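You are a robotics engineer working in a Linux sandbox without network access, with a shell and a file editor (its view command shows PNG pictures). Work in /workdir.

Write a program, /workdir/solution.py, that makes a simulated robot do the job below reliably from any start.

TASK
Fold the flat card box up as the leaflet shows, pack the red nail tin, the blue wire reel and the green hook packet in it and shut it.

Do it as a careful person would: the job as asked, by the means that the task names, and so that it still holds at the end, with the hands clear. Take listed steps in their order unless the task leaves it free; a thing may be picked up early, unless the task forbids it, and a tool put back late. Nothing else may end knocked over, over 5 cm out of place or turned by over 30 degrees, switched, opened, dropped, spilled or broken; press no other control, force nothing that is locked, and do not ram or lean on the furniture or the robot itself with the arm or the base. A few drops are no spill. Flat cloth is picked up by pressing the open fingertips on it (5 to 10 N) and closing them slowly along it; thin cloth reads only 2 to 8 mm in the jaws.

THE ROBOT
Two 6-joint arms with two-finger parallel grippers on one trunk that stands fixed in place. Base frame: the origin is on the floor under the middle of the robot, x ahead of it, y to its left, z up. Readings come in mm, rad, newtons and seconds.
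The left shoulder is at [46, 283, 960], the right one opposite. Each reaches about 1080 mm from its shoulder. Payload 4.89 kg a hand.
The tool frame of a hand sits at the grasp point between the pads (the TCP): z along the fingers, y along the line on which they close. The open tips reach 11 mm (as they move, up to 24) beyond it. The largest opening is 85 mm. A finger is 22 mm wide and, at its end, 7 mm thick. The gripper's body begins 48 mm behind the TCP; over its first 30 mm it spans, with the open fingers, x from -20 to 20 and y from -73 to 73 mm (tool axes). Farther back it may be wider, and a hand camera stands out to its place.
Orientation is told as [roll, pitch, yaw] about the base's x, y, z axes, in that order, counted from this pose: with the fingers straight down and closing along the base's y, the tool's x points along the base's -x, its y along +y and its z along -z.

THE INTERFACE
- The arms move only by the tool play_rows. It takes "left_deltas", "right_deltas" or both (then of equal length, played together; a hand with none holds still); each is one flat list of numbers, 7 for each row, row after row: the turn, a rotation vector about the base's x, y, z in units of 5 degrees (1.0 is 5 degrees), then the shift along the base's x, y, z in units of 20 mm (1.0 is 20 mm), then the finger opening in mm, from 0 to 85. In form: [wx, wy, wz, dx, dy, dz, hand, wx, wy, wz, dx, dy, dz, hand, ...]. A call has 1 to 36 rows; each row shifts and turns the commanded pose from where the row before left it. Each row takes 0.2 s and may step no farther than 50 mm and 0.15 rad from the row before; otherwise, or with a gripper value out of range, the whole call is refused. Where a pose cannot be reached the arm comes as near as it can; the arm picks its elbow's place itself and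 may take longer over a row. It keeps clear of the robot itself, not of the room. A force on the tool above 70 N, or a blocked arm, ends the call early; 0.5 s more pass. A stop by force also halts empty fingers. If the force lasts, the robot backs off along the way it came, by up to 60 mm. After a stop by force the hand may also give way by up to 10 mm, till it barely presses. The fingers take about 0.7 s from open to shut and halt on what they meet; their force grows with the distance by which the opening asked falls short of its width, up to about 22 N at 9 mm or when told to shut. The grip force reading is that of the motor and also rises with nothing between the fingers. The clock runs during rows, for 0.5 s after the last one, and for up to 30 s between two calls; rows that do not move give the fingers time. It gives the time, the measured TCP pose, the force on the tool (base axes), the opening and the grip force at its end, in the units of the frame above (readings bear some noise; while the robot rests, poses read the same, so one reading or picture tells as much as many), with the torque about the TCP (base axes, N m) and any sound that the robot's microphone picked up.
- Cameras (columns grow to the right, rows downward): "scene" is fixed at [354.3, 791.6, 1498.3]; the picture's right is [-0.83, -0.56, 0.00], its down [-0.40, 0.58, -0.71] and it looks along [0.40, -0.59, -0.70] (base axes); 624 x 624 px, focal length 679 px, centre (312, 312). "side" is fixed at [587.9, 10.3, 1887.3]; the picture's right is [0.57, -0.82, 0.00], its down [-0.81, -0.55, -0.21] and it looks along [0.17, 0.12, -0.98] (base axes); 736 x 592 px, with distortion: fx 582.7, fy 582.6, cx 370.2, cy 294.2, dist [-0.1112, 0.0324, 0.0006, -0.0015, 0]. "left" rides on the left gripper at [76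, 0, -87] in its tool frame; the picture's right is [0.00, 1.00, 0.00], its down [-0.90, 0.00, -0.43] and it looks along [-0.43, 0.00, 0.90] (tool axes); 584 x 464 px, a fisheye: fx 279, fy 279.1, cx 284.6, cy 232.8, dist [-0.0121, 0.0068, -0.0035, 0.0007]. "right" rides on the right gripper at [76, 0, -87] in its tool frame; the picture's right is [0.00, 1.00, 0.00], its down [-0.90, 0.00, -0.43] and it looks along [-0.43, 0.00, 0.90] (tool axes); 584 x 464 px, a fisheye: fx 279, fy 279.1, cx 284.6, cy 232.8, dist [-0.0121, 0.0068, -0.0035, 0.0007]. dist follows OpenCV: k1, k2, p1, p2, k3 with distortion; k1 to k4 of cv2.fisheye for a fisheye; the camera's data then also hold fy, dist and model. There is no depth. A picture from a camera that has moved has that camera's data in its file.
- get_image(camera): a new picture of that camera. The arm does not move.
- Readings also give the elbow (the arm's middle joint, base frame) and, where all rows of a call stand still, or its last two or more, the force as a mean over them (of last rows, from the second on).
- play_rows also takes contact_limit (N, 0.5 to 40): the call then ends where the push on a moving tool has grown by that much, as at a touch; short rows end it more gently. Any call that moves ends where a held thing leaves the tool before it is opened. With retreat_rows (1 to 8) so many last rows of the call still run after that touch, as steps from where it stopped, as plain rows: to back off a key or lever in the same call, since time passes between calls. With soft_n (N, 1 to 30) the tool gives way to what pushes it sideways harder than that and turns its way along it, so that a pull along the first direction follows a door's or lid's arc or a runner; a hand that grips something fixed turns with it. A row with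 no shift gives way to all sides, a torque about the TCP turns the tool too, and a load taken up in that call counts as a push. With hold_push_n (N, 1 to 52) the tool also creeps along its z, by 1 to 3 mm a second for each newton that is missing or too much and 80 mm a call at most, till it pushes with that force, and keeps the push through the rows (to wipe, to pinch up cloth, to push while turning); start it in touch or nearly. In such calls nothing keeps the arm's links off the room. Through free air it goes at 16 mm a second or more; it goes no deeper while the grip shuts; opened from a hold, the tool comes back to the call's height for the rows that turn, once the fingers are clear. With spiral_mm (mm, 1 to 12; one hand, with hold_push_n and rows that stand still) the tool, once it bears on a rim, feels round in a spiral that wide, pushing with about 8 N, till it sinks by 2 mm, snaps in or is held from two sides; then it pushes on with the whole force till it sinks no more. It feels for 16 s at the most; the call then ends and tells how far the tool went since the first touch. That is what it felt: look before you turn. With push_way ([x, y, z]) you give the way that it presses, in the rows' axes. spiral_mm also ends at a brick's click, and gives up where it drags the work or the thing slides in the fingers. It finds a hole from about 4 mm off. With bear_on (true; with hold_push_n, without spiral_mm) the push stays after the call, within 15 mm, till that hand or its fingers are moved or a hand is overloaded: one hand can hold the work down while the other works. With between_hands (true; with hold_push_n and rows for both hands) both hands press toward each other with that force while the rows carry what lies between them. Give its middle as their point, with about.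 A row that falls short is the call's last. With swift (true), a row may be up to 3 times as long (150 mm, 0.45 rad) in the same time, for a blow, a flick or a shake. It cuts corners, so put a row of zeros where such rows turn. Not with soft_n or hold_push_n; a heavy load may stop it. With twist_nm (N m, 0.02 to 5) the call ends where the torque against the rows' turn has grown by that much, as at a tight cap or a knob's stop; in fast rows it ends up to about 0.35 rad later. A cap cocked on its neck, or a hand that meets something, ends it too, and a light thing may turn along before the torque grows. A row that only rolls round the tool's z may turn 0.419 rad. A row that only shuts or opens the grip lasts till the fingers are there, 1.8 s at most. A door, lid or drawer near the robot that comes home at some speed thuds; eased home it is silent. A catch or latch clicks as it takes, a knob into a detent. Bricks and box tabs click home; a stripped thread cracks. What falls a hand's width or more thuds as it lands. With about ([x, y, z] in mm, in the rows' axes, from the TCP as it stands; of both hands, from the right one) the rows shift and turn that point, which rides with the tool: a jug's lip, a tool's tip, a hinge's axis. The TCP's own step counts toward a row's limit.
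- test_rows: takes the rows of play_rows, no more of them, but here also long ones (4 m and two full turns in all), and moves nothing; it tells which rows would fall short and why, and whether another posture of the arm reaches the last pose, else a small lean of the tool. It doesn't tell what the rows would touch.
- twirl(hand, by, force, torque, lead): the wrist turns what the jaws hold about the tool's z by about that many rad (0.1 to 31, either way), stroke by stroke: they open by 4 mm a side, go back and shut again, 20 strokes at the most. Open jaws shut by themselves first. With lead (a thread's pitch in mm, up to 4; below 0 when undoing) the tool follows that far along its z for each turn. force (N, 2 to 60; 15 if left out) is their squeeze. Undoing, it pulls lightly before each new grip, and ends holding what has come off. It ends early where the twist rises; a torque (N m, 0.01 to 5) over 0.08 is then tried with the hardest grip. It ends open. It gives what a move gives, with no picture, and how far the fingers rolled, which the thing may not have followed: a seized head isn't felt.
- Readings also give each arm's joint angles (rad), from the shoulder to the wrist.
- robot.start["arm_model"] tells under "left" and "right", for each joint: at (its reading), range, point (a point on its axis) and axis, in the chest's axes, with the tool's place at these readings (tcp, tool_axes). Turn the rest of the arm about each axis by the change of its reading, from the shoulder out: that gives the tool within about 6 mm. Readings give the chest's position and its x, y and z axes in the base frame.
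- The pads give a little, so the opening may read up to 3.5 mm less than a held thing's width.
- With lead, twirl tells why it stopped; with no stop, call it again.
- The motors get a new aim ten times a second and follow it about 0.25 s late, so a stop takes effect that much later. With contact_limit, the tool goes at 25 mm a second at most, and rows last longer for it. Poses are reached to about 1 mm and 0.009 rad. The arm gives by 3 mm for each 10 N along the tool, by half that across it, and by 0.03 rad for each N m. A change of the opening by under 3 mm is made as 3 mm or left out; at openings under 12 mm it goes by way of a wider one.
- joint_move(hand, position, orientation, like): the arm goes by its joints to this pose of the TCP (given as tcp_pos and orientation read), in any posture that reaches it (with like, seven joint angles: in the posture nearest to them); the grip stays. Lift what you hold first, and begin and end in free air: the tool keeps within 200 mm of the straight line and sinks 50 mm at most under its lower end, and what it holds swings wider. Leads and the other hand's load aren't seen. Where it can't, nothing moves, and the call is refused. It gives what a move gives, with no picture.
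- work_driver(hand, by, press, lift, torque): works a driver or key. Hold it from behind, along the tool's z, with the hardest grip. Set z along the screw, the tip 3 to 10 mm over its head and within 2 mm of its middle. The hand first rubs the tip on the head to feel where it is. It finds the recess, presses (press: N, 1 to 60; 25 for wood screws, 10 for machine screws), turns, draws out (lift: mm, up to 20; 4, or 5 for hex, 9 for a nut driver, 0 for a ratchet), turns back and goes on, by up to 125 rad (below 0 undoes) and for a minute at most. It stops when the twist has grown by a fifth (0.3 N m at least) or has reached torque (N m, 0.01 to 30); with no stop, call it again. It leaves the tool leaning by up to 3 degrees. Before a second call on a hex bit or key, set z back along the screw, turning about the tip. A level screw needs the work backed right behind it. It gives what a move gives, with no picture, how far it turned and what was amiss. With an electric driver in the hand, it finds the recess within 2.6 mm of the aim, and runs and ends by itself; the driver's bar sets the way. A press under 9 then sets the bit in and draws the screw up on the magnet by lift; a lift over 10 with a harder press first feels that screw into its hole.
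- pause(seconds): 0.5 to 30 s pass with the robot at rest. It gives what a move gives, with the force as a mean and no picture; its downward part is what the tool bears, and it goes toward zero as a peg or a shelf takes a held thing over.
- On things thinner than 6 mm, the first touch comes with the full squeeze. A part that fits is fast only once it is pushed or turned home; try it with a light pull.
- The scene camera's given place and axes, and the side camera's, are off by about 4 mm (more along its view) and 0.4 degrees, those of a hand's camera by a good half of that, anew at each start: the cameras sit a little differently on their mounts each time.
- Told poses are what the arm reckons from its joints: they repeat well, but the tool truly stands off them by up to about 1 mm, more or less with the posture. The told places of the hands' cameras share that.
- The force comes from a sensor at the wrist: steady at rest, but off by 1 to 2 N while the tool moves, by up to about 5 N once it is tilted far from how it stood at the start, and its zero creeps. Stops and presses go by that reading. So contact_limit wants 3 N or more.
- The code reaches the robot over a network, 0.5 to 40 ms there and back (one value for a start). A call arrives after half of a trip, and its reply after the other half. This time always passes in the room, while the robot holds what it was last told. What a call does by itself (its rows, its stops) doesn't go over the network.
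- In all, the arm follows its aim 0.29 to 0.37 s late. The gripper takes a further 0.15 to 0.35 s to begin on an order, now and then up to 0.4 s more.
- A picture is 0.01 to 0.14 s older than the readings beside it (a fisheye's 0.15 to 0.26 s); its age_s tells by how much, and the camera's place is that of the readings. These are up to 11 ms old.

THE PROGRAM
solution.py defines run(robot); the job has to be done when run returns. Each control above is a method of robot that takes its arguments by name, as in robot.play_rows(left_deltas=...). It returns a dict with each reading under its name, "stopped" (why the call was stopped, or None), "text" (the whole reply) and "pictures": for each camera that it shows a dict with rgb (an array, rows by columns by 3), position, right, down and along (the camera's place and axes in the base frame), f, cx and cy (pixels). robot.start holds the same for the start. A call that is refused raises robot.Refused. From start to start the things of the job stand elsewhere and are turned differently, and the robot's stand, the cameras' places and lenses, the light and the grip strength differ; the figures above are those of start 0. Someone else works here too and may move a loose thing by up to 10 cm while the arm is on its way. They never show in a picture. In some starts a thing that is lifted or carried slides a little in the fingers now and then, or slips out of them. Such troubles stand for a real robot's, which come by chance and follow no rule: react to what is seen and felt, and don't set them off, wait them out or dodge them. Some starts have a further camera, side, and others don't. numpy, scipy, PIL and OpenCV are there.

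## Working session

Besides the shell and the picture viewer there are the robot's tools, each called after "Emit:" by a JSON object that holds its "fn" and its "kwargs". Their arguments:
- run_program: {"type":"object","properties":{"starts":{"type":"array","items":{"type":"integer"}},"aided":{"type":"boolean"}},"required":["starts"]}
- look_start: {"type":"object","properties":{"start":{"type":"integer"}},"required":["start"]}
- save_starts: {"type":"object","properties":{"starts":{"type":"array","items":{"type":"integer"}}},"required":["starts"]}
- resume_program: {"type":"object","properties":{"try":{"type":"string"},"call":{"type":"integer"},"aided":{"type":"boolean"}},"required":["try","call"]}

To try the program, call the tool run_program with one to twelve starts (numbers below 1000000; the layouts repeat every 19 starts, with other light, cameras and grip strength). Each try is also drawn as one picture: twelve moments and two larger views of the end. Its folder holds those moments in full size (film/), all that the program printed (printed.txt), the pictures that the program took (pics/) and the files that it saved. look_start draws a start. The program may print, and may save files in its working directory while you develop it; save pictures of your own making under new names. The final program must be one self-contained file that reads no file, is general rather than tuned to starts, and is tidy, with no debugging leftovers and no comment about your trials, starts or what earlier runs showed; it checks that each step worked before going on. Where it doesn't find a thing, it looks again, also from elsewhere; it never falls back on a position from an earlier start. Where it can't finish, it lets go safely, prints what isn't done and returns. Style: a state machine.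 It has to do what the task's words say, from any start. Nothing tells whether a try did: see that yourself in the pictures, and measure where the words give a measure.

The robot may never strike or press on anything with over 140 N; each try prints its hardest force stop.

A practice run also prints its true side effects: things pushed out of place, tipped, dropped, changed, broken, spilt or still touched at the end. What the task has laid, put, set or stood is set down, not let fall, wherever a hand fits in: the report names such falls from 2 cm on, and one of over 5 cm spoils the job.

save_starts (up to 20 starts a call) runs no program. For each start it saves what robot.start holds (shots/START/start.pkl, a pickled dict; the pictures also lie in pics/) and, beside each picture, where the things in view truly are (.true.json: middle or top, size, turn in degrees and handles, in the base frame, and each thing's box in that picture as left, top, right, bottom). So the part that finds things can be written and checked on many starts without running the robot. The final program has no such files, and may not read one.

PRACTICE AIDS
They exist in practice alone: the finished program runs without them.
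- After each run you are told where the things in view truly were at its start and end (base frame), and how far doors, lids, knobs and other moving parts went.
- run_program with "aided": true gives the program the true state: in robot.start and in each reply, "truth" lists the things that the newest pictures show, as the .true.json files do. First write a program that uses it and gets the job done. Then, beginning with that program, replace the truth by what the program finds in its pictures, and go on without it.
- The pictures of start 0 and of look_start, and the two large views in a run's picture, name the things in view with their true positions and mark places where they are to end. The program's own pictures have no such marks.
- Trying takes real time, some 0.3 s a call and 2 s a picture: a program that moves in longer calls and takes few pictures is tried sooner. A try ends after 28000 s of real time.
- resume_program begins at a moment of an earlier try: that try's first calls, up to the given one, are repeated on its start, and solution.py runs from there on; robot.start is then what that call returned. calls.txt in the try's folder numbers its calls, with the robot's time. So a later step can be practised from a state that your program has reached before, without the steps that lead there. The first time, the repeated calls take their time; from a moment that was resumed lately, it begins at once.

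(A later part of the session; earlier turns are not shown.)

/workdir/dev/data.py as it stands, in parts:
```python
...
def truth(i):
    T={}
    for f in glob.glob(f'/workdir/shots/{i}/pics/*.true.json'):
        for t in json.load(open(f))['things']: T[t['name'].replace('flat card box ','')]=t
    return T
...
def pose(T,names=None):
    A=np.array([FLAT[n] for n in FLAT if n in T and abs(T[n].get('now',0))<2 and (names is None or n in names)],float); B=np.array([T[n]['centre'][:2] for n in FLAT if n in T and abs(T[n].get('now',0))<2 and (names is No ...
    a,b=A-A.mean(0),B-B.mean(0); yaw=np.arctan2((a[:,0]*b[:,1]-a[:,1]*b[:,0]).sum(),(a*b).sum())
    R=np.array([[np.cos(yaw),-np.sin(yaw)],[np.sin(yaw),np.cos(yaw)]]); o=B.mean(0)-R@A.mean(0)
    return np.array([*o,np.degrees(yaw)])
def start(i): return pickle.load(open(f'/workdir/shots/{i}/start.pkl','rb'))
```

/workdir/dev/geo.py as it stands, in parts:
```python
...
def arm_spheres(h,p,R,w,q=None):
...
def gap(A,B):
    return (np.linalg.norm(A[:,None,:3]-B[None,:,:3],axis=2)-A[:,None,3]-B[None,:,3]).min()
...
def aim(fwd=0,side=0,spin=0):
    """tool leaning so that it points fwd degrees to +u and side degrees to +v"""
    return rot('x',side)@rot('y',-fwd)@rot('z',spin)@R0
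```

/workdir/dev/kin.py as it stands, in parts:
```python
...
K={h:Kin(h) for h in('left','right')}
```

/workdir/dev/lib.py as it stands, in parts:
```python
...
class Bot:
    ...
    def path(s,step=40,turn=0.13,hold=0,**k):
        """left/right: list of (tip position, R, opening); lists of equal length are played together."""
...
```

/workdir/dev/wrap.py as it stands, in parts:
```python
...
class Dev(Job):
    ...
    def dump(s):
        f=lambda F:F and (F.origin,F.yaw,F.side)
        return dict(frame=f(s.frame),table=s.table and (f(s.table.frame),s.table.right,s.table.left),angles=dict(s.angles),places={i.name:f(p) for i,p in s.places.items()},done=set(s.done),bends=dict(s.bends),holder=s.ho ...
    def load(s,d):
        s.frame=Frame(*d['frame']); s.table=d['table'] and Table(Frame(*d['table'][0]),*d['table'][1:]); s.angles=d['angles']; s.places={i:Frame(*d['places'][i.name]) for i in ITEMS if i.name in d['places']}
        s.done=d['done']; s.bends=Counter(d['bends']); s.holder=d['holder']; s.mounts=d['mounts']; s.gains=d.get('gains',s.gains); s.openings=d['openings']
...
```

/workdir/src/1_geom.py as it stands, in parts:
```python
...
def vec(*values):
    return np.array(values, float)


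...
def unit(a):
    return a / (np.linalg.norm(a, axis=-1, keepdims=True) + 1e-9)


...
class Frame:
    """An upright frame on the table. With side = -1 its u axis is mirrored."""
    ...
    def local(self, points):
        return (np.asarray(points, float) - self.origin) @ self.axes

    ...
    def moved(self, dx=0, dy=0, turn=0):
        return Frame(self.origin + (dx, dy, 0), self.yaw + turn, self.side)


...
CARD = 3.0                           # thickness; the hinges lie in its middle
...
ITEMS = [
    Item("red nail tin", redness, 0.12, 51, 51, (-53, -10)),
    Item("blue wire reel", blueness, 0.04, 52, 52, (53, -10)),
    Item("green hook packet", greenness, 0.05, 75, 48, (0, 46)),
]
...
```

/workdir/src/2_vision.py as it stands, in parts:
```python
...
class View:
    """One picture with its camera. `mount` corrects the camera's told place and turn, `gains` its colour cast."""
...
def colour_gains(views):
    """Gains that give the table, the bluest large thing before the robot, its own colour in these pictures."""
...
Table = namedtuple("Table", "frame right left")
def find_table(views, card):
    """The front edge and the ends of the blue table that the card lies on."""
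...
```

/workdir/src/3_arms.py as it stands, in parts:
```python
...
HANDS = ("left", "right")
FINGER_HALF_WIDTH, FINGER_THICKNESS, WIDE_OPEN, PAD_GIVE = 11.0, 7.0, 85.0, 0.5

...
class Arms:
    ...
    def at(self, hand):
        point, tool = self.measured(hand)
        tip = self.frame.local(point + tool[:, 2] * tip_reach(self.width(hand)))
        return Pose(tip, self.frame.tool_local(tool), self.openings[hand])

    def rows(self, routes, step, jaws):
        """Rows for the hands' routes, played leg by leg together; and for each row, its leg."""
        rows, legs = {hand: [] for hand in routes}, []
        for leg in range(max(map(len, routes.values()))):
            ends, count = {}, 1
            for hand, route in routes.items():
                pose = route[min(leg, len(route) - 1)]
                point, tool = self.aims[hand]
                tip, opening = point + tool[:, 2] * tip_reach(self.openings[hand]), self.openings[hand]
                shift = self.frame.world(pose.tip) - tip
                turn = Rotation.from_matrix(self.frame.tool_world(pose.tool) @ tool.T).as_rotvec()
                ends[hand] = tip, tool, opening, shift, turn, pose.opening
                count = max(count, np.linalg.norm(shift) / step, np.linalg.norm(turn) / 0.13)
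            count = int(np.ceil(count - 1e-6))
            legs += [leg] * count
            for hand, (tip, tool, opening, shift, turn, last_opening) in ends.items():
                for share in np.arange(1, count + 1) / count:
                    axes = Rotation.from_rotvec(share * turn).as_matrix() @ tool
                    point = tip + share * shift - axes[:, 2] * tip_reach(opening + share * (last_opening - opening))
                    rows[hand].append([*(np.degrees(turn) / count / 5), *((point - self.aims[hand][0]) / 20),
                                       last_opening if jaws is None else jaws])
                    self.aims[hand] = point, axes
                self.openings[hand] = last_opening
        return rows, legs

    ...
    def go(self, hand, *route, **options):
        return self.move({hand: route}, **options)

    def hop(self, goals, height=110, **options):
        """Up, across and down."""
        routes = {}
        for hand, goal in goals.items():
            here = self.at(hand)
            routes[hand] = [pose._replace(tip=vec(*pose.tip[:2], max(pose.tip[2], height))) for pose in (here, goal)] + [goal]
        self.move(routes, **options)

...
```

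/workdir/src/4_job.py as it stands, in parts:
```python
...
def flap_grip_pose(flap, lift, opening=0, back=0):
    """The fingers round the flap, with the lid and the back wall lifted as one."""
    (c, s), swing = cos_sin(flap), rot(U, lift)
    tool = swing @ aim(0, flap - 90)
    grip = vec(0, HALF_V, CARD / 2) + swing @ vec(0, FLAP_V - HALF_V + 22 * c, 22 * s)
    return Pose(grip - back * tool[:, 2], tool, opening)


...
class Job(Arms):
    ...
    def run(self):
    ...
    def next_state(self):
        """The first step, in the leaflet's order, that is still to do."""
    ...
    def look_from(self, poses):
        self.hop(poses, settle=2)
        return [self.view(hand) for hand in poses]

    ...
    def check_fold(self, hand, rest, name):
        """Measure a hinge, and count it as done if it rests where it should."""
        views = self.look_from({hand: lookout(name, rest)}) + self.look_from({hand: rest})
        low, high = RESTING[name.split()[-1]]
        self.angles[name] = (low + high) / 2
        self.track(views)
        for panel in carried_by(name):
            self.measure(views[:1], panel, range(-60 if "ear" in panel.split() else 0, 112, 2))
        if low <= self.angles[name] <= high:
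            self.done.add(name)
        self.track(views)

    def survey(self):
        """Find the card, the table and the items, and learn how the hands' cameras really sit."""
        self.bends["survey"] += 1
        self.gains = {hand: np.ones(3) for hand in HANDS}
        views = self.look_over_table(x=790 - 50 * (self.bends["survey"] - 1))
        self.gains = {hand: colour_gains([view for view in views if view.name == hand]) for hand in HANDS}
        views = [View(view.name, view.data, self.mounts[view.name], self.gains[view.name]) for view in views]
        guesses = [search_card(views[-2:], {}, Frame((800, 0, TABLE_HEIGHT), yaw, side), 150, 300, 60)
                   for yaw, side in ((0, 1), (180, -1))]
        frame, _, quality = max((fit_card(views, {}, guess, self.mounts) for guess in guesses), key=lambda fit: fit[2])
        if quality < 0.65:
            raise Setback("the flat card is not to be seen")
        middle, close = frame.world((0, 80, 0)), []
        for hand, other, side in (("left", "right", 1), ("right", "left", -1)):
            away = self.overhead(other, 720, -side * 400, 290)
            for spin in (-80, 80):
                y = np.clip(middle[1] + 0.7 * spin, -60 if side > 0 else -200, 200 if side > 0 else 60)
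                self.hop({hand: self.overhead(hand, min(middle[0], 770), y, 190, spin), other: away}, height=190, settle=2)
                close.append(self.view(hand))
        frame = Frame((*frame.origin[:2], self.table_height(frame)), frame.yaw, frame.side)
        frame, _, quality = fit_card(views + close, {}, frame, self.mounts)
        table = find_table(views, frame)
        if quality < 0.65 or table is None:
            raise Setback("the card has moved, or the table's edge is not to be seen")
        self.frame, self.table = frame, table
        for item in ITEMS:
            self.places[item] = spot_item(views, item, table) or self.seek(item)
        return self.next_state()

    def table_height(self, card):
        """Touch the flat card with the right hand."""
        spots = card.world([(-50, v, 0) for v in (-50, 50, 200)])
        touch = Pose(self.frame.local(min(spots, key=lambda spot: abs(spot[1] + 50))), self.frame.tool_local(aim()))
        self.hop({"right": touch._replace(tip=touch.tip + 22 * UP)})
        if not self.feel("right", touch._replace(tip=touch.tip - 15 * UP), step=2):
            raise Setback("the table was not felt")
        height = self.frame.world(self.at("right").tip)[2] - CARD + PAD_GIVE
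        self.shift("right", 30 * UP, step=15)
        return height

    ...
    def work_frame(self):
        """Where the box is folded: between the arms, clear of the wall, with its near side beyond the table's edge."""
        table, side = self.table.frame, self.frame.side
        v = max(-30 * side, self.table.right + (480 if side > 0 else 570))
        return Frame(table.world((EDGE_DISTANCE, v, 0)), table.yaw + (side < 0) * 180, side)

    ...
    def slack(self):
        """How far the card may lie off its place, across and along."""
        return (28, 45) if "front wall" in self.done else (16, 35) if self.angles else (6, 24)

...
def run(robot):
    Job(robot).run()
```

```bash
cd /workdir; cat dev/wrap.py; cat S D F; cat dev/t4.py; ls; ls dev; ls runs | tail -30; nproc; free -g
```

```text
# ===== DEV WRAPPER
import pickle, json, os, glob, traceback
np.set_printoptions(precision=1,suppress=True,linewidth=200)
TN={'far side':'right side','near side':'left side','flap':'lid flap','far wing':'right lid wing','near wing':'left lid wing','far front ear':'right front ear','near front ear':'left front ear','far back ear':'right back ear','near back ear':'left back ear'}
FLAT={'flat card box':(0,0),'lid':(0,231.1),'lid flap':(0,340.1),'back wall':(0,118),'front wall':(0,-118.1),'inner wall':(0,-177.2)}
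class Dev(Job):
    def __init__(s,robot):
        s.log=open('log.txt','w'); s.nc=0; s.T={}; s.allT={}; s.nv=0; s.state=''
        if RESUME:
            s.nc=RESUME[1]+1; robot.start=robot.pause(seconds=.5)
        super().__init__(robot)
        if RESUME:
            d=pickle.load(open(f'/workdir/runs/{RESUME[0]}/state_{RESUME[1]}.pkl','rb')); s.load(d)
    def dump(s):
        f=lambda F:F and (F.origin,F.yaw,F.side)
        return dict(frame=f(s.frame),table=s.table and (f(s.table.frame),s.table.right,s.table.left),angles=dict(s.angles),places={i.name:f(p) for i,p in s.places.items()},done=set(s.done),bends=dict(s.bends),holder=s.holder,mounts=dict(s.mounts),gains=dict(s.gains),openings=dict(s.openings))
    def load(s,d):
        s.frame=Frame(*d['frame']); s.table=d['table'] and Table(Frame(*d['table'][0]),*d['table'][1:]); s.angles=d['angles']; s.places={i:Frame(*d['places'][i.name]) for i in ITEMS if i.name in d['places']}
        s.done=d['done']; s.bends=Counter(d['bends']); s.holder=d['holder']; s.mounts=d['mounts']; s.gains=d.get('gains',s.gains); s.openings=d['openings']
    def say(s,*a): print(f'[{s.nc}]',*a,file=s.log,flush=True)
    def call(s,control,**k):
        s.nc+=1; super().call(control,**k); r=s.reply
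        for l in r['text'].split('\n'):
            if any(w in l for w in('heard','out of reach','passed its limit','held thing','blocked')): s.say('   !',l[:170])
        hs=[h for h in HANDS if h+'_deltas' in k]
        print(f'[{s.nc}] t={r["time_s"]}',s.state,*[f'{h} tip {s.at(h).tip} F {s.frame.axes.T@np.array(r.get(h+"_mean force",r[h+"_ft_force"]))} w {s.width(h)}' for h in hs],(r['stopped'] or '')[30:70],file=open('moves.txt','a'))
    def view(s,camera):
        s.nc+=1; r=s.robot.get_image(camera=camera); v=View(camera,r['pictures'][camera],s.mounts.get(camera,np.zeros(6)),s.gains.get(camera,np.ones(3)))
        s.T={t['name'].replace('flat card box ',''):t for t in r.get('truth',[])}; s.allT.update(s.T); v.nc=s.nc
        pickle.dump(dict(pic=r['pictures'][camera],camera=camera,T=s.T,allT=dict(s.allT),state=s.state,job=s.dump()),open(f'view_{s.nc:03d}.pkl','wb'))
        return v
    def tname(s,n):
        n=TN.get(n,n)
        if s.frame.side<0: n=n.replace('right','@').replace('left','right').replace('@','left')
        return n
    def true_pose(s):
        T=s.allT; b=T.get('flat card box')
        if not b: return None
        N=[n for n in FLAT if n in s.T and abs(s.T[n].get('now',0))<2 and s.T[n]['centre'][2]<744]
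        if len(N)<2: return (*b['centre'][:2],b['yaw'])
        A=np.array([FLAT[n] for n in N],float); B=np.array([s.T[n]['centre'][:2] for n in N]); a,c=A-A.mean(0),B-B.mean(0)
        y=np.arctan2((a[:,0]*c[:,1]-a[:,1]*c[:,0]).sum(),(a*c).sum()); o=B.mean(0)-rot(UP,np.degrees(y))[:2,:2]@A.mean(0)
        return (*o,np.degrees(y))
    def err(s):
        p=s.true_pose(); return p and 'err %.1f %.1f %.2f'%(*(s.frame.origin[:2]-p[:2]),wrap(s.frame.yaw-p[2]))
    def track(s,views):
        old=s.frame; super().track(views); q=fit_card(views,s.angles,s.frame)[2]
        s.say(f'   track {s.frame.origin} {s.frame.yaw:.1f} q {q:.2f}',s.err())
    def measure(s,views,name,trials=range(0,116,2)):
        a=super().measure(views,name,trials); t=s.allT.get(s.tname(name),{}).get('now')
        s.say(f'   measure {name}: {a:.1f} score {hinge_angle(views,s.angles,s.frame,name,[a])[1]:.0f} true {t}')
        if TRUE_ANGLES and t is not None: s.angles[name]=t
        return s.angles[name]
    def look_at_item(s,hand,item):
        super().look_at_item(hand,item); t=s.allT.get(item.name); p=s.places[item]
        s.say('   item',item.name,p.origin[:2],'local',s.frame.local(p.origin)[:2],t and ('err',p.origin[:2]-t['centre'][:2],'' if is_round(item) else round(wrap(p.yaw-t['yaw'],180),1)))
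    def enter(s,state):
        s.state=state; pickle.dump(s.dump(),open(f'state_{s.nc}.pkl','wb')); s.say('STATE',state,'t',s.reply['time_s'])
        if state in STOP: return 'finish'
        try: n=super().enter(state)
        except Setback as e:
            s.say('SETBACK',e)
            if HALT: s.view('scene'); s.view('side'); s.say({n:t.get('now') for n,t in s.allT.items()}); s.finish=lambda:None; return 'finish'
            raise
        if state=='survey': s.say('   survey',s.frame.origin,round(s.frame.yaw,1),s.err(),'table',s.table.frame.origin,s.table.frame.yaw,s.table[1:],[(p.origin[:2]-s.allT[i.name]['centre'][:2]) for i,p in s.places.items() if i.name in s.allT])
        return n
    def run(s):
        if RESUME:
            first=s.next_state(); s.survey=lambda:first
        super().run(); s.say('END t',s.reply['time_s'])
def run(robot):
    d=Dev(robot)
    try: d.run()
    except Exception: d.say(traceback.format_exc()); raise
#!/usr/bin/env python3
# S n : compact summary of the last n runs (or of the runs named)
import sys,glob,re,os
R=sorted(glob.glob('/workdir/runs/*')); a=sys.argv[1:]
R=R[-int(a[0]):] if len(a[0])<3 else [r for r in R if os.path.basename(r)[:3] in a]
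for r in R:
    if not os.path.exists(r+'/log.txt'): continue
    out=[]; E=[]; Q=[]
    for l in open(r+'/log.txt'):
        l=l.rstrip(); n=l.split(']')[0][1:]; b=l.split(']',1)[-1].strip()
        if b.startswith('track'):
            q=float(re.search(r'q (\S+)',b).group(1)); m=re.search(r'err (\S+) (\S+) (\S+)',b); e=[float(x) for x in m.groups()] if m else [0,0,0]
            Q.append(q); E.append(max(abs(e[0]),abs(e[1])))
            if E[-1]>2.5 or q<0.65 or abs(e[2])>.8: out.append(f'<{n} q{q} e{e}>')
        elif b.startswith('STATE'): out.append(f'|{n} {b.split()[1]}')
        elif b.startswith('measure'):
            m=re.match(r'measure (.*): (\S+) score (\S+) true (\S+)',b); out.append(f'{"".join(w[0] for w in m.group(1).split()) if " " in m.group(1) else m.group(1)} {float(m.group(2)):.0f}/{m.group(4)}')
        elif b.startswith('item'): out.append(b.split()[1]+' '+re.sub(r'array|np.float64|[()\'\[\]]| {2,}','',b.split("'err',")[-1]).strip(' ,'))
        elif 'held thing' in b: out.append(f'({n} left)')
        elif b.startswith('survey'): out.append(re.sub(r'array|np.float64| {2,}','',b[7:]))
        else: out.append(f'{n}:'+b[:150])
    print('==',os.path.basename(r),' '.join(out),f'track max {max(E+[0])} qmin {min(Q+[1])}')
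#!/bin/bash
# D [python assignments]: dev build
cd /workdir; cat src/[1-4]*.py dev/wrap.py > solution.py; echo -e "RESUME=None; TRUE_ANGLES=False; HALT=False; STOP=()\n$1" >> solution.py; python3 -m py_compile solution.py
#!/bin/bash
cd /workdir; cat src/[1-4]*.py > solution.py; python3 -m py_compile solution.py
import sys; sys.path.insert(0,'/workdir/dev')
import geo
exec(''.join(open(f'/workdir/src/{f}.py').read() for f in('1_geom','2_vision','3_arms','4_job')))
def ext(fr,pose,hand='right'):
    tip=fr.world(pose.tip); R=fr.tool_world(pose.tool)
    H,S,q,e=geo.arm_spheres(hand,tip-R[:,2]*tip_reach(pose.opening),R,pose.opening)
    A=np.vstack([H,S]); i=(A[:,1]-A[:,3]).argmin()
    return round(A[i,1]-A[i,3]),A[i,:3].round(),round(e,3)
if __name__=='__main__':
  fr=Frame((668,0,740),0,1)
  for n,p in dict(rest=REST_FRONT,raise0=Pose((-95,-245,-30),aim(0,45)),raise1=raising_pose(-14,-95),raise2=raising_pose(30,-95),hold=Pose((0,-55,3),aim(0,35)),hold2=Pose((0,-84,58),aim(0,45)),sh=Pose((0,-150,100),aim(0,45)),tuck=tucking_pose(-135,90,20),ear=ear_pose(1,-1,0,56),ear2=ear_pose(-1,-1,0,56)).items(): print('front',n,ext(fr,p))
  fr=Frame((668,0,740),180,-1)
  for n,p in dict(rest=REST_BACK,behind=REST_BEHIND,flap=crease_pose(CREASES['flap'],0,45),wing=crease_pose(CREASES['far wing'],0,45),wing2=crease_pose(CREASES['near wing'],0,45),grip=flap_grip_pose(66,0,40,45),a=Pose((0, 370, 220), aim(0, -10)), b=Pose((0, 375, 70), aim(0, -45)), c=lid_pose(16, 0, 158),hold=Pose((0,40,3),aim(0,-35))).items(): print('back',n,ext(fr,p))
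  fr=Frame((0,0,740))
  for x,y,z in((790,-410,290),(790,-330,290),(720,-400,230),(720,-330,230),(880,-369,20),(700,-369,20)): print(x,y,z,ext(fr,Pose((x,y,z),aim(),85)))
B
D
F
L
M
S
__pycache__
dev
pics
runs
shots
solution.py
src
start0
summ.py
__pycache__
base0.py
data.py
e1.py
e2.py
e3.py
geo.py
kin.py
lib.py
steps.py
t1.py
t2.py
t3.py
t4.py
t5.py
t6.py
vis.py
vw.py
wrap.py
x1.py
012_start5
013_start5
014_start5
015_start5
016_start5
017_start5
018_start5
019_start5
020_start5
021_start5
022_start5
023_start5
024_start5
025_start5
026_start5
027_start5
028_start5
029_start5
030_start5
031_start5
032_start0
032_start1
032_start13
032_start16
033_start0
034_start0
035_start13
035_start16
035_start4
035_start8
2
               total        used        free      shared  buff/cache   available
Mem:               3           0           3           0           0           3
Swap:              0           0           0
```

```bash
cd /workdir; cat dev/geo.py dev/kin.py dev/vw.py; ./S 035; ls shots; cat dev/data.py
```

```text
import numpy as np, cv2
from kin import *
def tiplen(w): return 11+np.sqrt(57.5**2-(37-(85.3-w)/2)**2)-44
def seg(a,b,r,st=12):
    n=max(2,int(np.linalg.norm(np.array(b,float)-a)/st)+1); return [(*p,r) for p in np.linspace(a,b,n)]
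def hand_spheres(w):
    t=tiplen(w); S=[]
    for s in(-1,1):
        for x in(-7.5,0,7.5): S+=seg((x,s*(w/2+3.5),t-3.5),(x,s*(w/2+3.5),t-37),3.5,5)
        S+=seg((0,s*(w/2+10),t-20),(0,s*(w/2+12),t-45),7,5)
        for x in(-11,11):
            S+=seg((x,s*(w/2+12),t-45),(x,s*13,-80),8,8)
        ky=46+(w/85)*17
        S+=seg((0,s*(w/2+14),t-45),(0,s*ky,t-80),10,8)+seg((0,s*ky,t-80),(0,s*32,-88),10,8)
    S+=seg((0,0,-88),(0,0,-142),39)+[(0,0,-66,20),(0,18,-66,20),(0,-18,-66,20)]
    S+=[(76,0,-100,27)]+seg((38,0,-125),(76,0,-110),10)
    return np.array(S)
def arm_spheres(h,p,R,w,q=None):
    q,e=K[h].ik(p,R,q); t,Rc,P,A=K[h].fk(q)
    H=hand_spheres(w); H[:,:3]=H[:,:3]@R.T+p
    W2=p-242*R[:,2]
    S=seg(p-150*R[:,2],W2-15*R[:,2],42)
    w1=P[4]; d=(W2-w1)/np.linalg.norm(W2-w1)
    S+=seg(W2,w1-15*d,42)
    d=(w1-P[3])/np.linalg.norm(w1-P[3]); S+=seg(w1,P[3]-15*d,42)+seg(P[3],P[2],42,25)
    return H,np.array(S),q,e
def gap(A,B):
    return (np.linalg.norm(A[:,None,:3]-B[None,:,:3],axis=2)-A[:,None,3]-B[None,:,3]).min()
def check(tag,**k):
    """k: hand=(tip,R,w) in base frame"""
    out={}; msg=tag+':'
    for h,(tip,R,w) in k.items():
        H,S,q,e=arm_spheres(h,np.array(tip)-R[:,2]*tiplen(w),R,w); out[h]=np.vstack([H,S])
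        msg+=f' {h} err {e:.3f} elbow {q[2]:.2f} w2 {q[4]:.2f} w3 {q[5]:.2f} low {(out[h][:,2]-out[h][:,3])[H.shape[0]-30:].min()-740:.0f};'
    if len(out)==2: msg+=f' GAP {gap(out["left"],out["right"]):.0f}'
    print(msg); return out
def aim(fwd=0,side=0,spin=0):
    """tool leaning so that it points fwd degrees to +u and side degrees to +v"""
    return rot('x',side)@rot('y',-fwd)@rot('z',spin)@R0
import numpy as np, pickle
from scipy.spatial.transform import Rotation as Rot
R0=np.diag([-1.,1.,-1.])
def rot(ax,deg):
    a=np.array({'x':(1,0,0),'y':(0,1,0),'z':(0,0,1)}[ax] if isinstance(ax,str) else ax,float)
    a=a/np.linalg.norm(a); t=np.radians(deg)
    K=np.array([[0,-a[2],a[1]],[a[2],0,-a[0]],[-a[1],a[0],0]])
    return np.eye(3)+np.sin(t)*K+(1-np.cos(t))*K@K
ST=pickle.load(open('/workdir/shots/0/start.pkl','rb'))
J=[0,1,3,4,5,6]
class Kin:
    def __init__(s,h):
        m=ST['arm_model'][h]; c=np.array([0,0,960.])
        s.q0=np.array(m['at'])[J]; s.P=np.array(m['point'])[J]+c; s.A=np.array(m['axis'])[J]; s.A/=np.linalg.norm(s.A,axis=1)[:,None]
        s.t=np.array(m['tcp'])+c; s.R=np.array(m['tool_axes']).T; s.rng=np.array(m['range'])[J]
    def fk(s,q):
        R=np.eye(3); t=np.zeros(3); P=[];A=[]
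        for i in range(6):
            P.append(R@s.P[i]+t); A.append(R@s.A[i])
            Ri=rot(s.A[i],np.degrees(q[i]-s.q0[i])); t=t+R@(s.P[i]-Ri@s.P[i]); R=R@Ri
        return R@s.t+t,R@s.R,np.array(P),np.array(A)
    def ik(s,p,R,q=None,it=60):
        q=s.q0.copy() if q is None else q.copy()
        for _ in range(it):
            t,Rc,P,A=s.fk(q)
            e=np.r_[(p-t)/300,Rot.from_matrix(R@Rc.T).as_rotvec()]
            if np.linalg.norm(e)<1e-4: break
            Jm=np.vstack([np.cross(A,t-P).T/300,A.T])
            dq=Jm.T@np.linalg.solve(Jm@Jm.T+1e-4*np.eye(6),e)
            q=np.clip(q+dq/max(1,np.abs(dq).max()/0.3),s.rng[:,0],s.rng[:,1])
        return q,np.linalg.norm(e)
K={h:Kin(h) for h in('left','right')}
import sys,pickle,glob; sys.path.insert(0,'/workdir/dev')
exec(''.join(open(f'/workdir/src/{f}.py').read() for f in('1_geom','2_vision','3_arms','4_job')))
from PIL import Image
np.set_printoptions(precision=1,suppress=True,linewidth=200)
TN={'far side':'right side','near side':'left side','flap':'lid flap','far wing':'right lid wing','near wing':'left lid wing','far front ear':'right front ear','near front ear':'left front ear','far back ear':'right back ear','near back ear':'left back ear'}
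def tname(n,side):
    n=TN.get(n,n)
    return n.replace('right','@').replace('left','right').replace('@','left') if side<0 else n
def rundir(run):
    a=str(run).split('_'); return glob.glob(f'/workdir/runs/{int(a[0]):03d}_start'+(a[1] if len(a)>1 else '*'))[0]
def load(run,n):
    d=pickle.load(open(rundir(run)+f'/view_{n:03d}.pkl','rb')); j=d['job']
    d['view']=View(d['camera'],d['pic'],j['mounts'].get(d['camera'],np.zeros(6)),j.get('gains',{}).get(d['camera'],np.ones(3))); d['frame']=Frame(*j['frame'])
    d['true']={n:d['allT'][tname(n,d['frame'].side)]['now'] for n in PANELS if 'now' in d['allT'].get(tname(n,d['frame'].side),{})}
    return d
def views_of(run): return sorted(int(f[-7:-4]) for f in glob.glob(rundir(run)+'/view_*.pkl'))
def draw(d,angles=None,frame=None,S=2,dots=True,crop=True):
    v=d['view']; frame=frame or d['frame']; faces=card_faces(d['true'] if angles is None else angles)
    im=cv2.resize(np.asarray(v.data['rgb']),None,fx=S,fy=S,interpolation=cv2.INTER_CUBIC)
    e=Edges(faces,frame.local(v.position),8); P=v.project(frame.world(e.points(faces)))
    for p,o in zip(P,e.outer):
        if dots and p[0]>0: cv2.circle(im,tuple(np.round((p+.5)*S-.5).astype(int)),1,(0,255,0) if o else (255,0,255),-1)
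    return im
def sheet(ims,cols=2,out='/tmp/a.png'):
    h=max(i.shape[0] for i in ims); w=max(i.shape[1] for i in ims); R=(len(ims)+cols-1)//cols
    A=np.zeros((h*R,w*min(cols,len(ims)),3),np.uint8)
    for k,i in enumerate(ims): A[h*(k//cols):h*(k//cols)+i.shape[0],w*(k%cols):w*(k%cols)+i.shape[1]]=i
    Image.fromarray(A).save(out)
if __name__=='__main__':
    ims=[]
    for n in sys.argv[2:]:
        d=load(sys.argv[1],int(n)); print(n,d['camera'],d['state'],{k:v for k,v in d['true'].items() if abs(v)>1}); ims.append(draw(d,S=2 if len(sys.argv)<5 else 1.3))
    sheet(ims)
== 035_start13 |0 survey [792.647.8 740.5] 11.1 err -0.5 0.8 0.02 table [606.60.740.5] 0.0 ((-511.41), (676.4099999999999)) [([-2.2,0.1]), ([0.1, 0.3]), ([ 7.9, 10.1])] |17 clear red -1.2,0.3 red -1.2,1.1 |29 align |38 align |46 align |49 sides fs 93/89.8 ffe -22/-22.6 fbe -24/-22.5 |68 sides ns 88/89.3 nfe -20/-20.9 nbe -21/-20.9 |83 ears ffe 88/90.0 |100 ears nfe 86/91.1 |110 ears fbe 88/91.4 |127 ears nbe 87/90.4 |137 front_wall 157:! heard: click, click |161 flaps <181 q0.63 e[0.1, 1.1, 0.16]> flap 94/66.1 <181 q0.64 e[0.0, 0.0, 0.13]> |181 flaps <189 q0.63 e[-1.0, 0.3, -0.17]> flap 94/72.8 |189 flaps <197 q0.64 e[-1.0, 0.5, 0.03]> flap 94/77.7 <197 q0.63 e[-0.9, -0.6, 0.06]> |197 flaps <205 q0.6 e[-0.9, 0.5, -0.0]> flap 94/82.4 <205 q0.61 e[-0.6, -0.8, 0.07]> |205 flaps <213 q0.58 e[-0.6, 0.6, 0.02]> flap 94/86.8 <213 q0.62 e[-0.6, 0.5, 0.03]> |213 flaps <221 q0.63 e[-0.4, 0.9, 0.02]> flap 94/91.1 |221 flaps <229 q0.64 e[-0.4, 0.4, -0.0]> flap 95/95.3 |229 flaps <237 q0.63 e[-0.2, 0.4, 0.01]> flap 95/99.6 |237 flaps <245 q0.63 e[-0.5, 0.3, -0.02]> flap 97/101.5 249:END t 688.0 track max 1.9 qmin 0.58
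== 035_start16 |0 survey [780.3 172.5 740.3] 167.5 err -0.5 -0.1 -0.05 table [606.30.740.3] 0.0 ((-463.785), (724.7849999999999)) [([10.5,0.2]), ([-1.5,1.4]), ([2.9, -12.1])] |17 clear red -1.1,0.2 red -0.8, -0.3 |29 clear blue -1.2,0.4 blue -1.9, -0.6 |41 align |50 align |58 align |61 sides fs 93/90.8 ffe -26/-26.4 fbe -27/-26.4 |80 sides ns 94/89.2 nfe -22/-20.4 nbe -23/-20.3 |95 ears ffe 88/90.6 |112 ears nfe 89/90.9 |122 ears fbe 86/90.4 |139 ears nbe 88/90.3 |149 front_wall (162 left) 170:! heard: click, click |174 flaps flap 69/66.9 |194 flaps fw 100/97.1 |207 flaps nw 97/93.6 |215 pack red -0.5, -1. red -0.5,0.6 |231 pack blue -1.8,0.4 blue -1. , -0.4 |246 pack green -1.2, -0. , 0.0 green 0. , -0.5, -1.0 |261 shut 274:! right hand out of reach, approached as far as the arm can: row 20 (row 20: joint 3 at its end (1 is at the shoulder); short by 16.0 mm and 0.07 rad) 274:SETBACK a pose was out of reach 276:{'flat card box': None, 'red nail tin': None, 'inside': None, 'blue wire reel': None, 'green hook packet': None, 'inner wall': 92.6, 'wall top': 86.6, 276:END t 705.8 track max 1.8 qmin 0.72
== 035_start4 |0 survey [799.424.2 740.6] 27.2 err 0.5 -0.4 -0.00 table [608.40.740.6] 0.0 ((-511.65), (673.6500000000001)) [([ 0.9, -2.4]), ([6.3, 2.7]), ([10.4, -3.5])] |17 clear blue 1.6, -2.2 blue 0.3, -1.4 |29 align 30:! right hand out of reach, approached as far as the arm can: row 10 (row 10: joint 3 at its end (1 is at the shoulder); short by 34.0 mm and 0.035 rad 30:SETBACK a pose was out of reach 32:{'flat card box': None, 'red nail tin': None, 'inside': None, 'blue wire reel': None, 'green hook packet': None, 'right lid wing': -0.0, 'lid flap': 0 32:END t 65.7 track max 0 qmin 1
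== 035_start8 |0 survey [809.6 168.9 740.9] -16.0 err -0.5 0.8 0.12 table [606.60.740.9] 0.0 ((-559.935), (625.935)) [([ 7. , -2.8]), ([ 0.7, -0.7]), ([-15.3,8.2])] |17 clear blue -1.4, -0.6 blue -1.1, -0.7 |29 clear green -1. ,0.7, 0.0 green -1.4,0.8, 0.0 |41 align |51 align |59 align |62 sides fs 95/90.0 ffe -22/-23.7 fbe -25/-23.7 |81 sides ns 90/89.1 nfe -19/-20.0 nbe -22/-20.0 |96 ears ffe 88/89.6 |113 ears nfe 86/90.9 |123 ears fbe 87/89.8 |140 ears nbe 87/90.6 |150 front_wall 170:! heard: click, click |174 flaps flap 96/66.2 |194 flaps flap 96/73.5 |202 flaps flap 96/78.2 |210 flaps <218 q0.62 e[-0.4, 0.5, -0.01]> flap 84/82.9 |218 flaps <226 q0.62 e[0.1, 0.6, 0.27]> flap 88/86.8 |226 flaps <234 q0.63 e[0.2, 0.8, 0.26]> flap 96/91.3 |234 flaps flap 97/95.4 |242 flaps flap 97/99.8 |250 flaps flap 99/101.9 262:END t 706.3 track max 1.3 qmin 0.62
0
1
10
11
12
13
14
15
16
17
18
2
3
4
5
6
7
8
9
import json,glob,pickle,numpy as np
def truth(i):
    T={}
    for f in glob.glob(f'/workdir/shots/{i}/pics/*.true.json'):
        for t in json.load(open(f))['things']: T[t['name'].replace('flat card box ','')]=t
    return T
FLAT={'flat card box':(0,0),'lid':(0,231.1),'lid flap':(0,340.1),'back wall':(0,118),'front wall':(0,-118.1),'inner wall':(0,-177.2),'wall top':(0,-148.1),'left side':(-128.1,0),'right side':(128.1,0)}
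def pose(T,names=None):
    A=np.array([FLAT[n] for n in FLAT if n in T and abs(T[n].get('now',0))<2 and (names is None or n in names)],float); B=np.array([T[n]['centre'][:2] for n in FLAT if n in T and abs(T[n].get('now',0))<2 and (names is None or n in names)],float)
    a,b=A-A.mean(0),B-B.mean(0); yaw=np.arctan2((a[:,0]*b[:,1]-a[:,1]*b[:,0]).sum(),(a*b).sum())
    R=np.array([[np.cos(yaw),-np.sin(yaw)],[np.sin(yaw),np.cos(yaw)]]); o=B.mean(0)-R@A.mean(0)
    return np.array([*o,np.degrees(yaw)])
def start(i): return pickle.load(open(f'/workdir/shots/{i}/start.pkl','rb'))
```

```bash
cd /workdir; cat dev/t1.py; cat dev/t6.py; ls runs/035_start8 | head -80
```

```text
import sys,time; sys.path.insert(0,'/workdir/dev')
exec(open('/workdir/src/1_geom.py').read()+open('/workdir/src/2_vision.py').read())
from data import truth,start,pose as tpose
np.set_printoptions(precision=1,suppress=True,linewidth=160)
for i in range(19):
    d=start(i); T=truth(i); p=tpose(T); t=time.time()
    views=[View(c,d['pictures'][c],np.zeros(6),np.ones(3)) for c in('left','right')]; views=[View(v.name,v.data,np.zeros(6),colour_gains([v])) for v in views]
    tb=find_table(views,Frame((*p[:2],740)))
    o=[spot_item(views,it,tb) for it in ITEMS]
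    print(i,tb.frame.origin[0].round(),tb.frame.yaw,tb[1:],[x and x.origin[:2]-T[it.name]['centre'][:2] for x,it in zip(o,ITEMS)],round(time.time()-t,1))
from vw import *
import re
for run in sys.argv[1:]:
    out=[]; N=views_of(run)
    for l in open(rundir(run)+'/log.txt'):
        m=re.match(r'\[(\d+)\]\s+measure (.*): (\S+) score (\S+) true (\S+)',l)
        if not m: continue
        n,name=int(m.group(1)),m.group(2); k=N.index(n); D=[load(run,x) for x in N[k-1:k+1]]; d=D[-1]
        if name=='lid' or 'ear' in name.split() and d['state']=='sides': continue
        views=[x['view'] for x in D]; ang=dict(d['job']['angles']); ang[name]=np.mean(RESTING[name.split()[-1]])
        fr=fit_card(views,ang,d['frame'])[0]
        a,sc=hinge_angle(views,ang,fr,name,range(-60 if 'ear' in name.split() else 0,112,2))
        out.append(f'{"".join(w[0] for w in name.split())} {a:.0f}/{d["true"].get(name)} s{sc:.0f}')
    print(run,*out,sep=' | ')
calls.txt
film
film.png
log.txt
moves.txt
pics
printed.txt
solution.py
state_0.pkl
state_113.pkl
state_123.pkl
state_140.pkl
state_150.pkl
state_17.pkl
state_174.pkl
state_194.pkl
state_202.pkl
state_210.pkl
state_218.pkl
state_226.pkl
state_234.pkl
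state_242.pkl
state_250.pkl
state_29.pkl
state_41.pkl
state_51.pkl
state_59.pkl
state_62.pkl
state_81.pkl
state_96.pkl
view_002.pkl
view_003.pkl
view_005.pkl
view_006.pkl
view_008.pkl
view_010.pkl
view_012.pkl
view_014.pkl
view_020.pkl
view_029.pkl
view_032.pkl
view_041.pkl
view_043.pkl
view_044.pkl
view_053.pkl
view_054.pkl
view_061.pkl
view_062.pkl
view_068.pkl
view_079.pkl
view_081.pkl
view_088.pkl
view_094.pkl
view_096.pkl
view_103.pkl
view_111.pkl
view_113.pkl
view_121.pkl
view_123.pkl
view_130.pkl
view_138.pkl
view_140.pkl
view_148.pkl
view_150.pkl
view_157.pkl
view_174.pkl
view_181.pkl
view_192.pkl
view_194.pkl
view_200.pkl
view_202.pkl
view_208.pkl
view_210.pkl
view_216.pkl
view_218.pkl
view_224.pkl
view_226.pkl
view_232.pkl
view_234.pkl
view_240.pkl
```

```bash
cd /workdir; cat > dev/t7.py <<'E'
import sys; sys.path.insert(0,'/workdir/dev')
exec(open('/workdir/src/1_geom.py').read()+open('/workdir/src/2_vision.py').read())
from data import truth,start,pose as tpose
import pickle
np.set_printoptions(precision=0,suppress=True,linewidth=160)
L={}
for i in range(19):
    d=start(i); T=truth(i); p=tpose(T)
    views=[View(c,d['pictures'][c],np.zeros(6),np.ones(3)) for c in('left','right')]; views=[View(v.name,v.data,np.zeros(6),colour_gains([v])) for v in views]
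    tb=find_table(views,Frame((*p[:2],740)))
    L[i]=dict(card=p,edge=tb.frame.origin[0],right=tb.right,left=tb.left,items={it.name:(*T[it.name]['centre'][:2],T[it.name].get('yaw',0)) for it in ITEMS})
    print(i,p,round(tb.frame.origin[0]),round(tb.right),round(tb.left),*[np.array(v[:2]) for v in L[i]['items'].values()],[ (n,np.array(t['centre'][:2])) for n,t in T.items() if 'leaf' in n or 'stand' in n], np.array(d['chest position']) if 'chest position' in d else '')
pickle.dump(L,open('/workdir/dev/layouts.pkl','wb'))
E
python3 dev/t7.py; python3 - <<'E'
import sys; sys.path.insert(0,'/workdir/dev')
from kin import *
np.set_printoptions(precision=1,suppress=True)
for h in K: print(K[h].P,K[h].A,K[h].t,K[h].rng.T)
E
```

```text
0 [811.  52.  -5.] 652 -458 728 [ 706. -254.] [ 879. -369.] [712. 582.] [] [ -0.  -0. 960.]
1 [ 802.  123. -172.] 606 -560 626 [ 663. -144.] [ 710. -435.] [733. 505.] [] [ -0.  -0. 960.]
2 [782. -17.  13.] 605 -515 677 [ 682. -224.] [ 751. -334.] [811. 544.] [] [  0.   0. 960.]
3 [786. -77.   7.] 606 -626 572 [ 732. -365.] [ 785. -530.] [865. 382.] [] [ -0.   0. 960.]
4 [799.  25.  27.] 605 -512 668 [ 757. -379.] [ 813. -268.] [722. 457.] [] [  0.   0. 960.]
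5 [793. -33.  -2.] 653 -608 578 [ 762. -495.] [ 742. -347.] [732. 471.] [] [  0.   0. 960.]
6 [833. -89.   8.] 647 -512 674 [ 749. -340.] [ 848. -366.] [776. 469.] [] [  0.   0. 960.]
7 [832. -87.   6.] 654 -557 620 [ 709. -375.] [ 905. -355.] [744. 398.] [] [  0.   0. 960.]
8 [810. 168. -16.] 602 -560 626 [ 668. -449.] [ 888. -247.] [652. 385.] [] [  0.  -0. 960.]
9 [774.  40.  -6.] 603 -509 677 [ 856. -370.] [ 847. -237.] [840. 481.] [] [  0.   0. 960.]
10 [799. -44.  18.] 603 -557 620 [ 729. -366.] [ 819. -351.] [822. 359.] [] [  0.   0. 960.]
11 [797. -47.  11.] 652 -509 677 [ 848. -274.] [ 946. -378.] [811. 514.] [] [ -0.  -0. 960.]
12 [ 792. -144.    4.] 650 -662 530 [ 805. -433.] [ 933. -388.] [853. 337.] [] [ -0.   0. 960.]
13 [793.  47.  11.] 601 -515 677 [ 684. -283.] [ 968. -238.] [698. 498.] [] [  0.  -0. 960.]
14 [811.  25. -11.] 648 -515 671 [ 802. -264.] [ 789. -406.] [822. 540.] [] [ -0.  -0. 960.]
15 [ 764. -124.   11.] 604 -656 524 [ 753. -421.] [ 880. -483.] [716. 378.] [] [ -0.  -0. 960.]
16 [781. 173. 168.] 605 -458 731 [ 657. -259.] [ 754. -274.] [774. 571.] [] [  0.   0. 960.]
17 [806.  44.  16.] 600 -512 680 [ 668. -313.] [ 737. -415.] [729. 479.] [] [  0.   0. 960.]
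18 [798.  27.  -7.] 605 -512 677 [ 876. -332.] [ 714. -333.] [861. 487.] [] [ -0.   0. 960.]
[[  60.   420.   960. ]
 [  45.9  282.7  960. ]
 [ 143.5  404.4 1376.5]
 [ 529.9  364.8 1324. ]
 [ 517.   238.4 1324. ]
 [ 616.5  228.2 1224.1]] [[ 0.   0.  -1. ]
 [ 0.1  1.   0. ]
 [ 0.1  1.   0. ]
 [-0.1 -1.   0. ]
 [ 1.  -0.1  0. ]
 [-0.   0.   1. ]] [ 616.5  228.1 1082. ] [[-3.  -1.7  0.  -1.2 -3.  -3.1]
 [ 3.   2.   2.9  4.8  3.   3.1]]
[[  60.  -420.   960. ]
 [  24.6 -286.6  960. ]
 [ 103.3 -401.3 1382.4]
 [ 474.9 -302.5 1306.1]
 [ 442.3 -179.8 1306.1]
 [ 539.  -154.  1206.1]] [[ 0.   0.   1. ]
 [-0.3  1.   0. ]
 [-0.3  1.   0. ]
 [ 0.3 -1.   0. ]
 [-1.  -0.3 -0. ]
 [ 0.   0.  -1. ]] [ 539.  -153.9 1064.1] [[-3.  -1.7  0.  -1.2 -3.  -3.1]
 [ 3.   2.   2.9  4.8  3.   3.1]]
```

```bash
cd /workdir; python3 - <<'E'
import re
def sub(f,a,b,n=1):
    s=open(f).read(); assert s.count(a)>=1,(f,a); open(f,'w').write(s.replace(a,b) if n==0 else s.replace(a,b,n))
A='src/3_arms.py'; J='src/4_job.py'
sub(A,'FINGER_HALF_WIDTH, FINGER_THICKNESS, WIDE_OPEN, PAD_GIVE = 11.0, 7.0, 85.0, 0.5','''FINGER_HALF_WIDTH, FINGER_THICKNESS, WIDE_OPEN = 11.0, 7.0, 85.0
WRIST_TO_TIP, WRIST_RANGE = 266.0, 890.0''')
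sub(A,'''        self.gains = {hand: np.ones(3) for hand in HANDS}
''','''        self.gains = {hand: np.ones(3) for hand in HANDS}
        self.bases = {hand: vec(*robot.start["chest position"]) + robot.start["arm_model"][hand]["point"][0] for hand in HANDS}
''')
sub(A,'''    def rows(self, routes, step, jaws):''','''    def overreach(self, hand, pose):
        """By what shift the pose lies beyond the arm's easy reach."""
        wrist = pose.tip - WRIST_TO_TIP * pose.tool[:, 2] - self.frame.local(self.bases[hand])
        level_range = np.sqrt(WRIST_RANGE ** 2 - wrist[2] ** 2)
        return unit(wrist * (1, 1, 0)) * max(np.hypot(*wrist[:2]) - level_range, 0)

    def within_reach(self, hand, pose):
        return pose._replace(tip=pose.tip - self.overreach(hand, pose))

    def rows(self, routes, step, jaws):''')
sub(J,' - CARD + PAD_GIVE',' - CARD')
sub(J,'''        self.hop(poses, settle=2)
        return [self.view(hand) for hand in poses]''','''        self.hop({hand: self.within_reach(hand, pose) for hand, pose in poses.items()}, settle=2)
        return [self.view(hand) for hand in poses]''')
sub(J,'self.measure(views[:1], panel,','self.measure(views, panel,')
sub(J,'if low <= self.angles[name] <= high:','if self.angles[name] >= low:')
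sub(J,'tool = swing @ aim(0, flap - 90)','tool = swing @ aim(15, flap - 90)')
E
python3 - <<'E'
import pickle
d=pickle.load(open('/workdir/shots/0/start.pkl','rb')); print(list(d)); print(d['arm_model']['left']['point'][0], d['chest position'])
E
cat > dev/mock.py <<'E'
"""kinematic dry run: reach margins (mm of elbow stretch left), gap between the arms, wall distance"""
import sys,pickle; sys.path.insert(0,'/workdir/dev')
import geo
exec(''.join(open(f'/workdir/src/{f}.py').read() for f in('1_geom','2_vision','3_arms','4_job')))
from collections import defaultdict
ST=pickle.load(open('/workdir/shots/0/start.pkl','rb'))
def margin(h,p,R):
    sg=1 if h=='left' else -1; W=p-242*R[:,2]-vec(60,420*sg,960); r=np.hypot(*W[:2]); rho=np.sqrt(r*r-133.3**2)
    az=np.arctan2(W[1],W[0])+sg*np.arcsin(133.3/r); a=vec(np.cos(az),np.sin(az),0)
    z=unit(vec(R[:,2]@a,R[2,2])); d=vec(-z[1],z[0])
    return 817.2-np.hypot(rho-99.7*d[0],W[2]-99.7*d[1])
class R:
    Refused=KeyError; start=ST
class Mock(Job):
    def __init__(s,lay,off=(0,0),gaps=False):
        super().__init__(R); s.lay=lay; s.off=off; s.worst=defaultdict(lambda:(999,)); s.cur={h:s.measured(h) for h in HANDS}; s.w={h:85 for h in HANDS}; s.fake=None; s.gaps=gaps; s.gap=defaultdict(lambda:(999,)); s.q={h:None for h in HANDS}; s.wall=defaultdict(lambda:(999,)); s.n=0
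    def measured(s,h): return s.cur[h] if hasattr(s,'cur') else super().measured(h)
    def width(s,h):
        if not hasattr(s,'w'): return 85
        if s.w[h]>0: return s.w[h]
        return {'ears':3,'shut':3,'front_wall':9}.get(s.state,s.item.width-1.5 if s.state in('pack','clear') else 0)
    def call(s,control,**k):
        s.reply=dict(stopped=None,text=''); s.heard='click'
        if control!='play_rows': return
        H=[h for h in HANDS if h+'_deltas' in k]; D={h:np.array(k[h+'_deltas']).reshape(-1,7) for h in H}
        for i in range(len(D[H[0]])):
            s.n+=1
            for h in H:
                r=D[h][i]; p,T=s.cur[h]; assert np.linalg.norm(r[3:6])*20<=50 and np.radians(np.linalg.norm(r[:3])*5)<=.15,(s.state,r)
                s.cur[h]=p+r[3:6]*20,Rotation.from_rotvec(np.radians(r[:3]*5)).as_matrix()@T; s.w[h]=r[6]
                s.worst[s.state]=min(s.worst[s.state],(round(margin(h,*s.cur[h])),h,tuple(s.at(h).tip.round())))
            if s.gaps and (i%3==2 or i==len(D[H[0]])-1):
                o={}
                for h in HANDS:
                    A,B,s.q[h],e=geo.arm_spheres(h,*s.cur[h],s.w[h],s.q[h]); o[h]=np.vstack([A,B])
                info=(tuple(s.at('left').tip.round()),tuple(s.at('right').tip.round()))
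                s.gap[s.state]=min(s.gap[s.state],(round(geo.gap(o['left'],o['right'])),*info))
                s.wall[s.state]=min(s.wall[s.state],(round((o['right'][:,1]-o['right'][:,3]).min()-(s.lay['right']-165)),*info))
    def feel(s,h,pose,step=3,**k):
        low=pose.tip[2]<-20; 
        if s.state in('pack','clear') and not s.carrying: s.go(h,pose,step=step,**k); return False
        s.go(h,pose._replace(tip=vec(*pose.tip[:2],pose.tip[2] if low else max(pose.tip[2],0))),step=step,**k); return not low
    def view(s,h): return None
    def track(s,v):
        if s.state=='align' and getattr(s,'pushed',0): s.frame=s.work_frame().moved(*s.off); s.pushed=0
    def push_edges(s): super().push_edges(); s.pushed=1
    def drag(s,**k): super().drag(**k); s.frame=s.work_frame().moved(15,0,2)
    def measure(s,v,name,trials=None):
        s.angles[name]={'side':90,'ear':90 if s.state=='ears' else -22,'wing':97,'flap':66,'lid':91}[name.split()[-1]]; return s.angles[name]
    def survey(s):
        l=s.lay; s.table=Table(Frame((l['edge'],0,740)),l['right'],l['left']); y=l['card'][2]
        s.frame=Frame((*l['card'][:2],740),y,1 if abs(y)<90 else -1); s.places={i:Frame((*l['items'][i.name][:2],740),l['items'][i.name][2]) for i in ITEMS}
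        return s.next_state()
    def enter(s,state): s.state=state; return super().enter(state)
    def pick(s,item,*a): s.item=item; return super().pick(item,*a)
def spot_item(v,item,t): return JOB.places[item]
def outline_item(v,item,f): return f
if __name__=='__main__':
    L=pickle.load(open('/workdir/dev/layouts.pkl','rb')); gaps='g' in sys.argv
    for k in [(0,1),(0,-1)]: L[f'm{k[1]}']=dict(L[16],edge=657,card=vec(830,150 if k[1]>0 else 0,165 if k[1]>0 else 195))
    for i,l in L.items():
        if gaps and str(i) not in sys.argv: continue
        for off in ((5,22),(5,-22)) if not gaps else [(0,0)]:
            JOB=Mock(l,off,gaps); import io,contextlib; o=io.StringIO()
            with contextlib.redirect_stdout(o): JOB.run()
            f=lambda d,t:{k:' '.join(str(np.array(x).astype(int) if isinstance(x,tuple) else x) for x in v) for k,v in d.items() if v[0]<t}
            if gaps: print(i,'GAP',f(JOB.gap,25),'WALL',f(JOB.wall,30),'rows',JOB.n)
            elif f(JOB.worst,15) or 'Setback' in o.getvalue(): print(i,off,f(JOB.worst,15),o.getvalue()[:150] if 'Setback' in o.getvalue() else '')
E
time python3 dev/mock.py
```

```text
['stopped', 'text', 'time_s', 'left_tcp_pos', 'left_orientation', 'left_ft_force', 'left_torque', 'left_width', 'left_grasp_force', 'left_joint angles', 'left_elbow', 'right_tcp_pos', 'right_orientation', 'right_ft_force', 'right_torque', 'right_width', 'right_grasp_force', 'right_joint angles', 'right_elbow', 'chest position', 'chest axes', 'pictures', 'arm_model']
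[60.0, 420.0, 0.0] [-0.2, -0.3, 959.9]Traceback (most recent call last):
  File "/workdir/dev/mock.py", line 65, in <module>
    with contextlib.redirect_stdout(o): JOB.run()
                                        ~~~~~~~^^
  File "<string>", line 752, in run
  File "/workdir/dev/mock.py", line 54, in enter
    def enter(s,state): s.state=state; return super().enter(state)
                                              ~~~~~~~~~~~~~^^^^^^^
  File "<string>", line 759, in enter
  File "<string>", line 1189, in pack
  File "<string>", line 1010, in let_go
  File "<string>", line 620, in shift
  File "<string>", line 542, in at
  File "/workdir/dev/mock.py", line 21, in width
    return {'ears':3,'shut':3,'front_wall':9}.get(s.state,s.item.width-1.5 if s.state in('pack','clear') else 0)
                                                          ^^^^^^
AttributeError: 'Mock' object has no attribute 'item'

real	0m0.859s
user	0m0.872s
sys	0m0.107s
```

```bash
cd /workdir; sed -i 's/s.fake=None;/s.item=ITEMS[0];/' dev/mock.py; time python3 dev/mock.py 2>&1 | cut -c1-330
```

```text
0 (5, 22) {'sides': '2 right [171 -40 110]'} 
11 (5, 22) {'align': '8 right [172 -40  90]'} 
11 (5, -22) {'align': '8 right [172 -40  90]'} 
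m1 (5, 22) {'pack': '0 right [ 53 -10 110]', 'shut': '2 right [  0 113 236]'} 
m-1 (5, 22) {'clear': '-168 right [  35 -412  120]', 'align': '-168 right [  35 -412  110]', 'shut': '2 right [  0 113 236]'} 
m-1 (5, -22) {'clear': '-168 right [  35 -412  120]', 'align': '-168 right [  35 -412  110]'} 
real	0m31.645s
user	0m31.761s
sys	0m0.076s
```

```bash
cd /workdir; python3 - <<'E'
def sub(f,a,b,n=1):
    s=open(f).read(); assert s.count(a)>=1,(f,a); open(f,'w').write(s.replace(a,b) if n==0 else s.replace(a,b,n))
A='src/3_arms.py'; J='src/4_job.py'
sub(J,'tool = swing @ aim(15, flap - 90)','tool = swing @ aim(20, flap - 90)')
sub(J,'(16, 35) if self.angles else (6, 24)','(16, 35) if self.angles else (6, 20)')
E
time python3 dev/mock.py g 0 16 4 12 2>&1 | cut -c1-900
```

```text
0 GAP {} WALL {} rows 2026
4 GAP {} WALL {} rows 2108
12 GAP {} WALL {} rows 2106
16 GAP {} WALL {'shut': '19 [  0 -84  50] [  0 375  70]'} rows 2211
real	0m15.211s
user	0m14.140s
sys	0m1.238s
```

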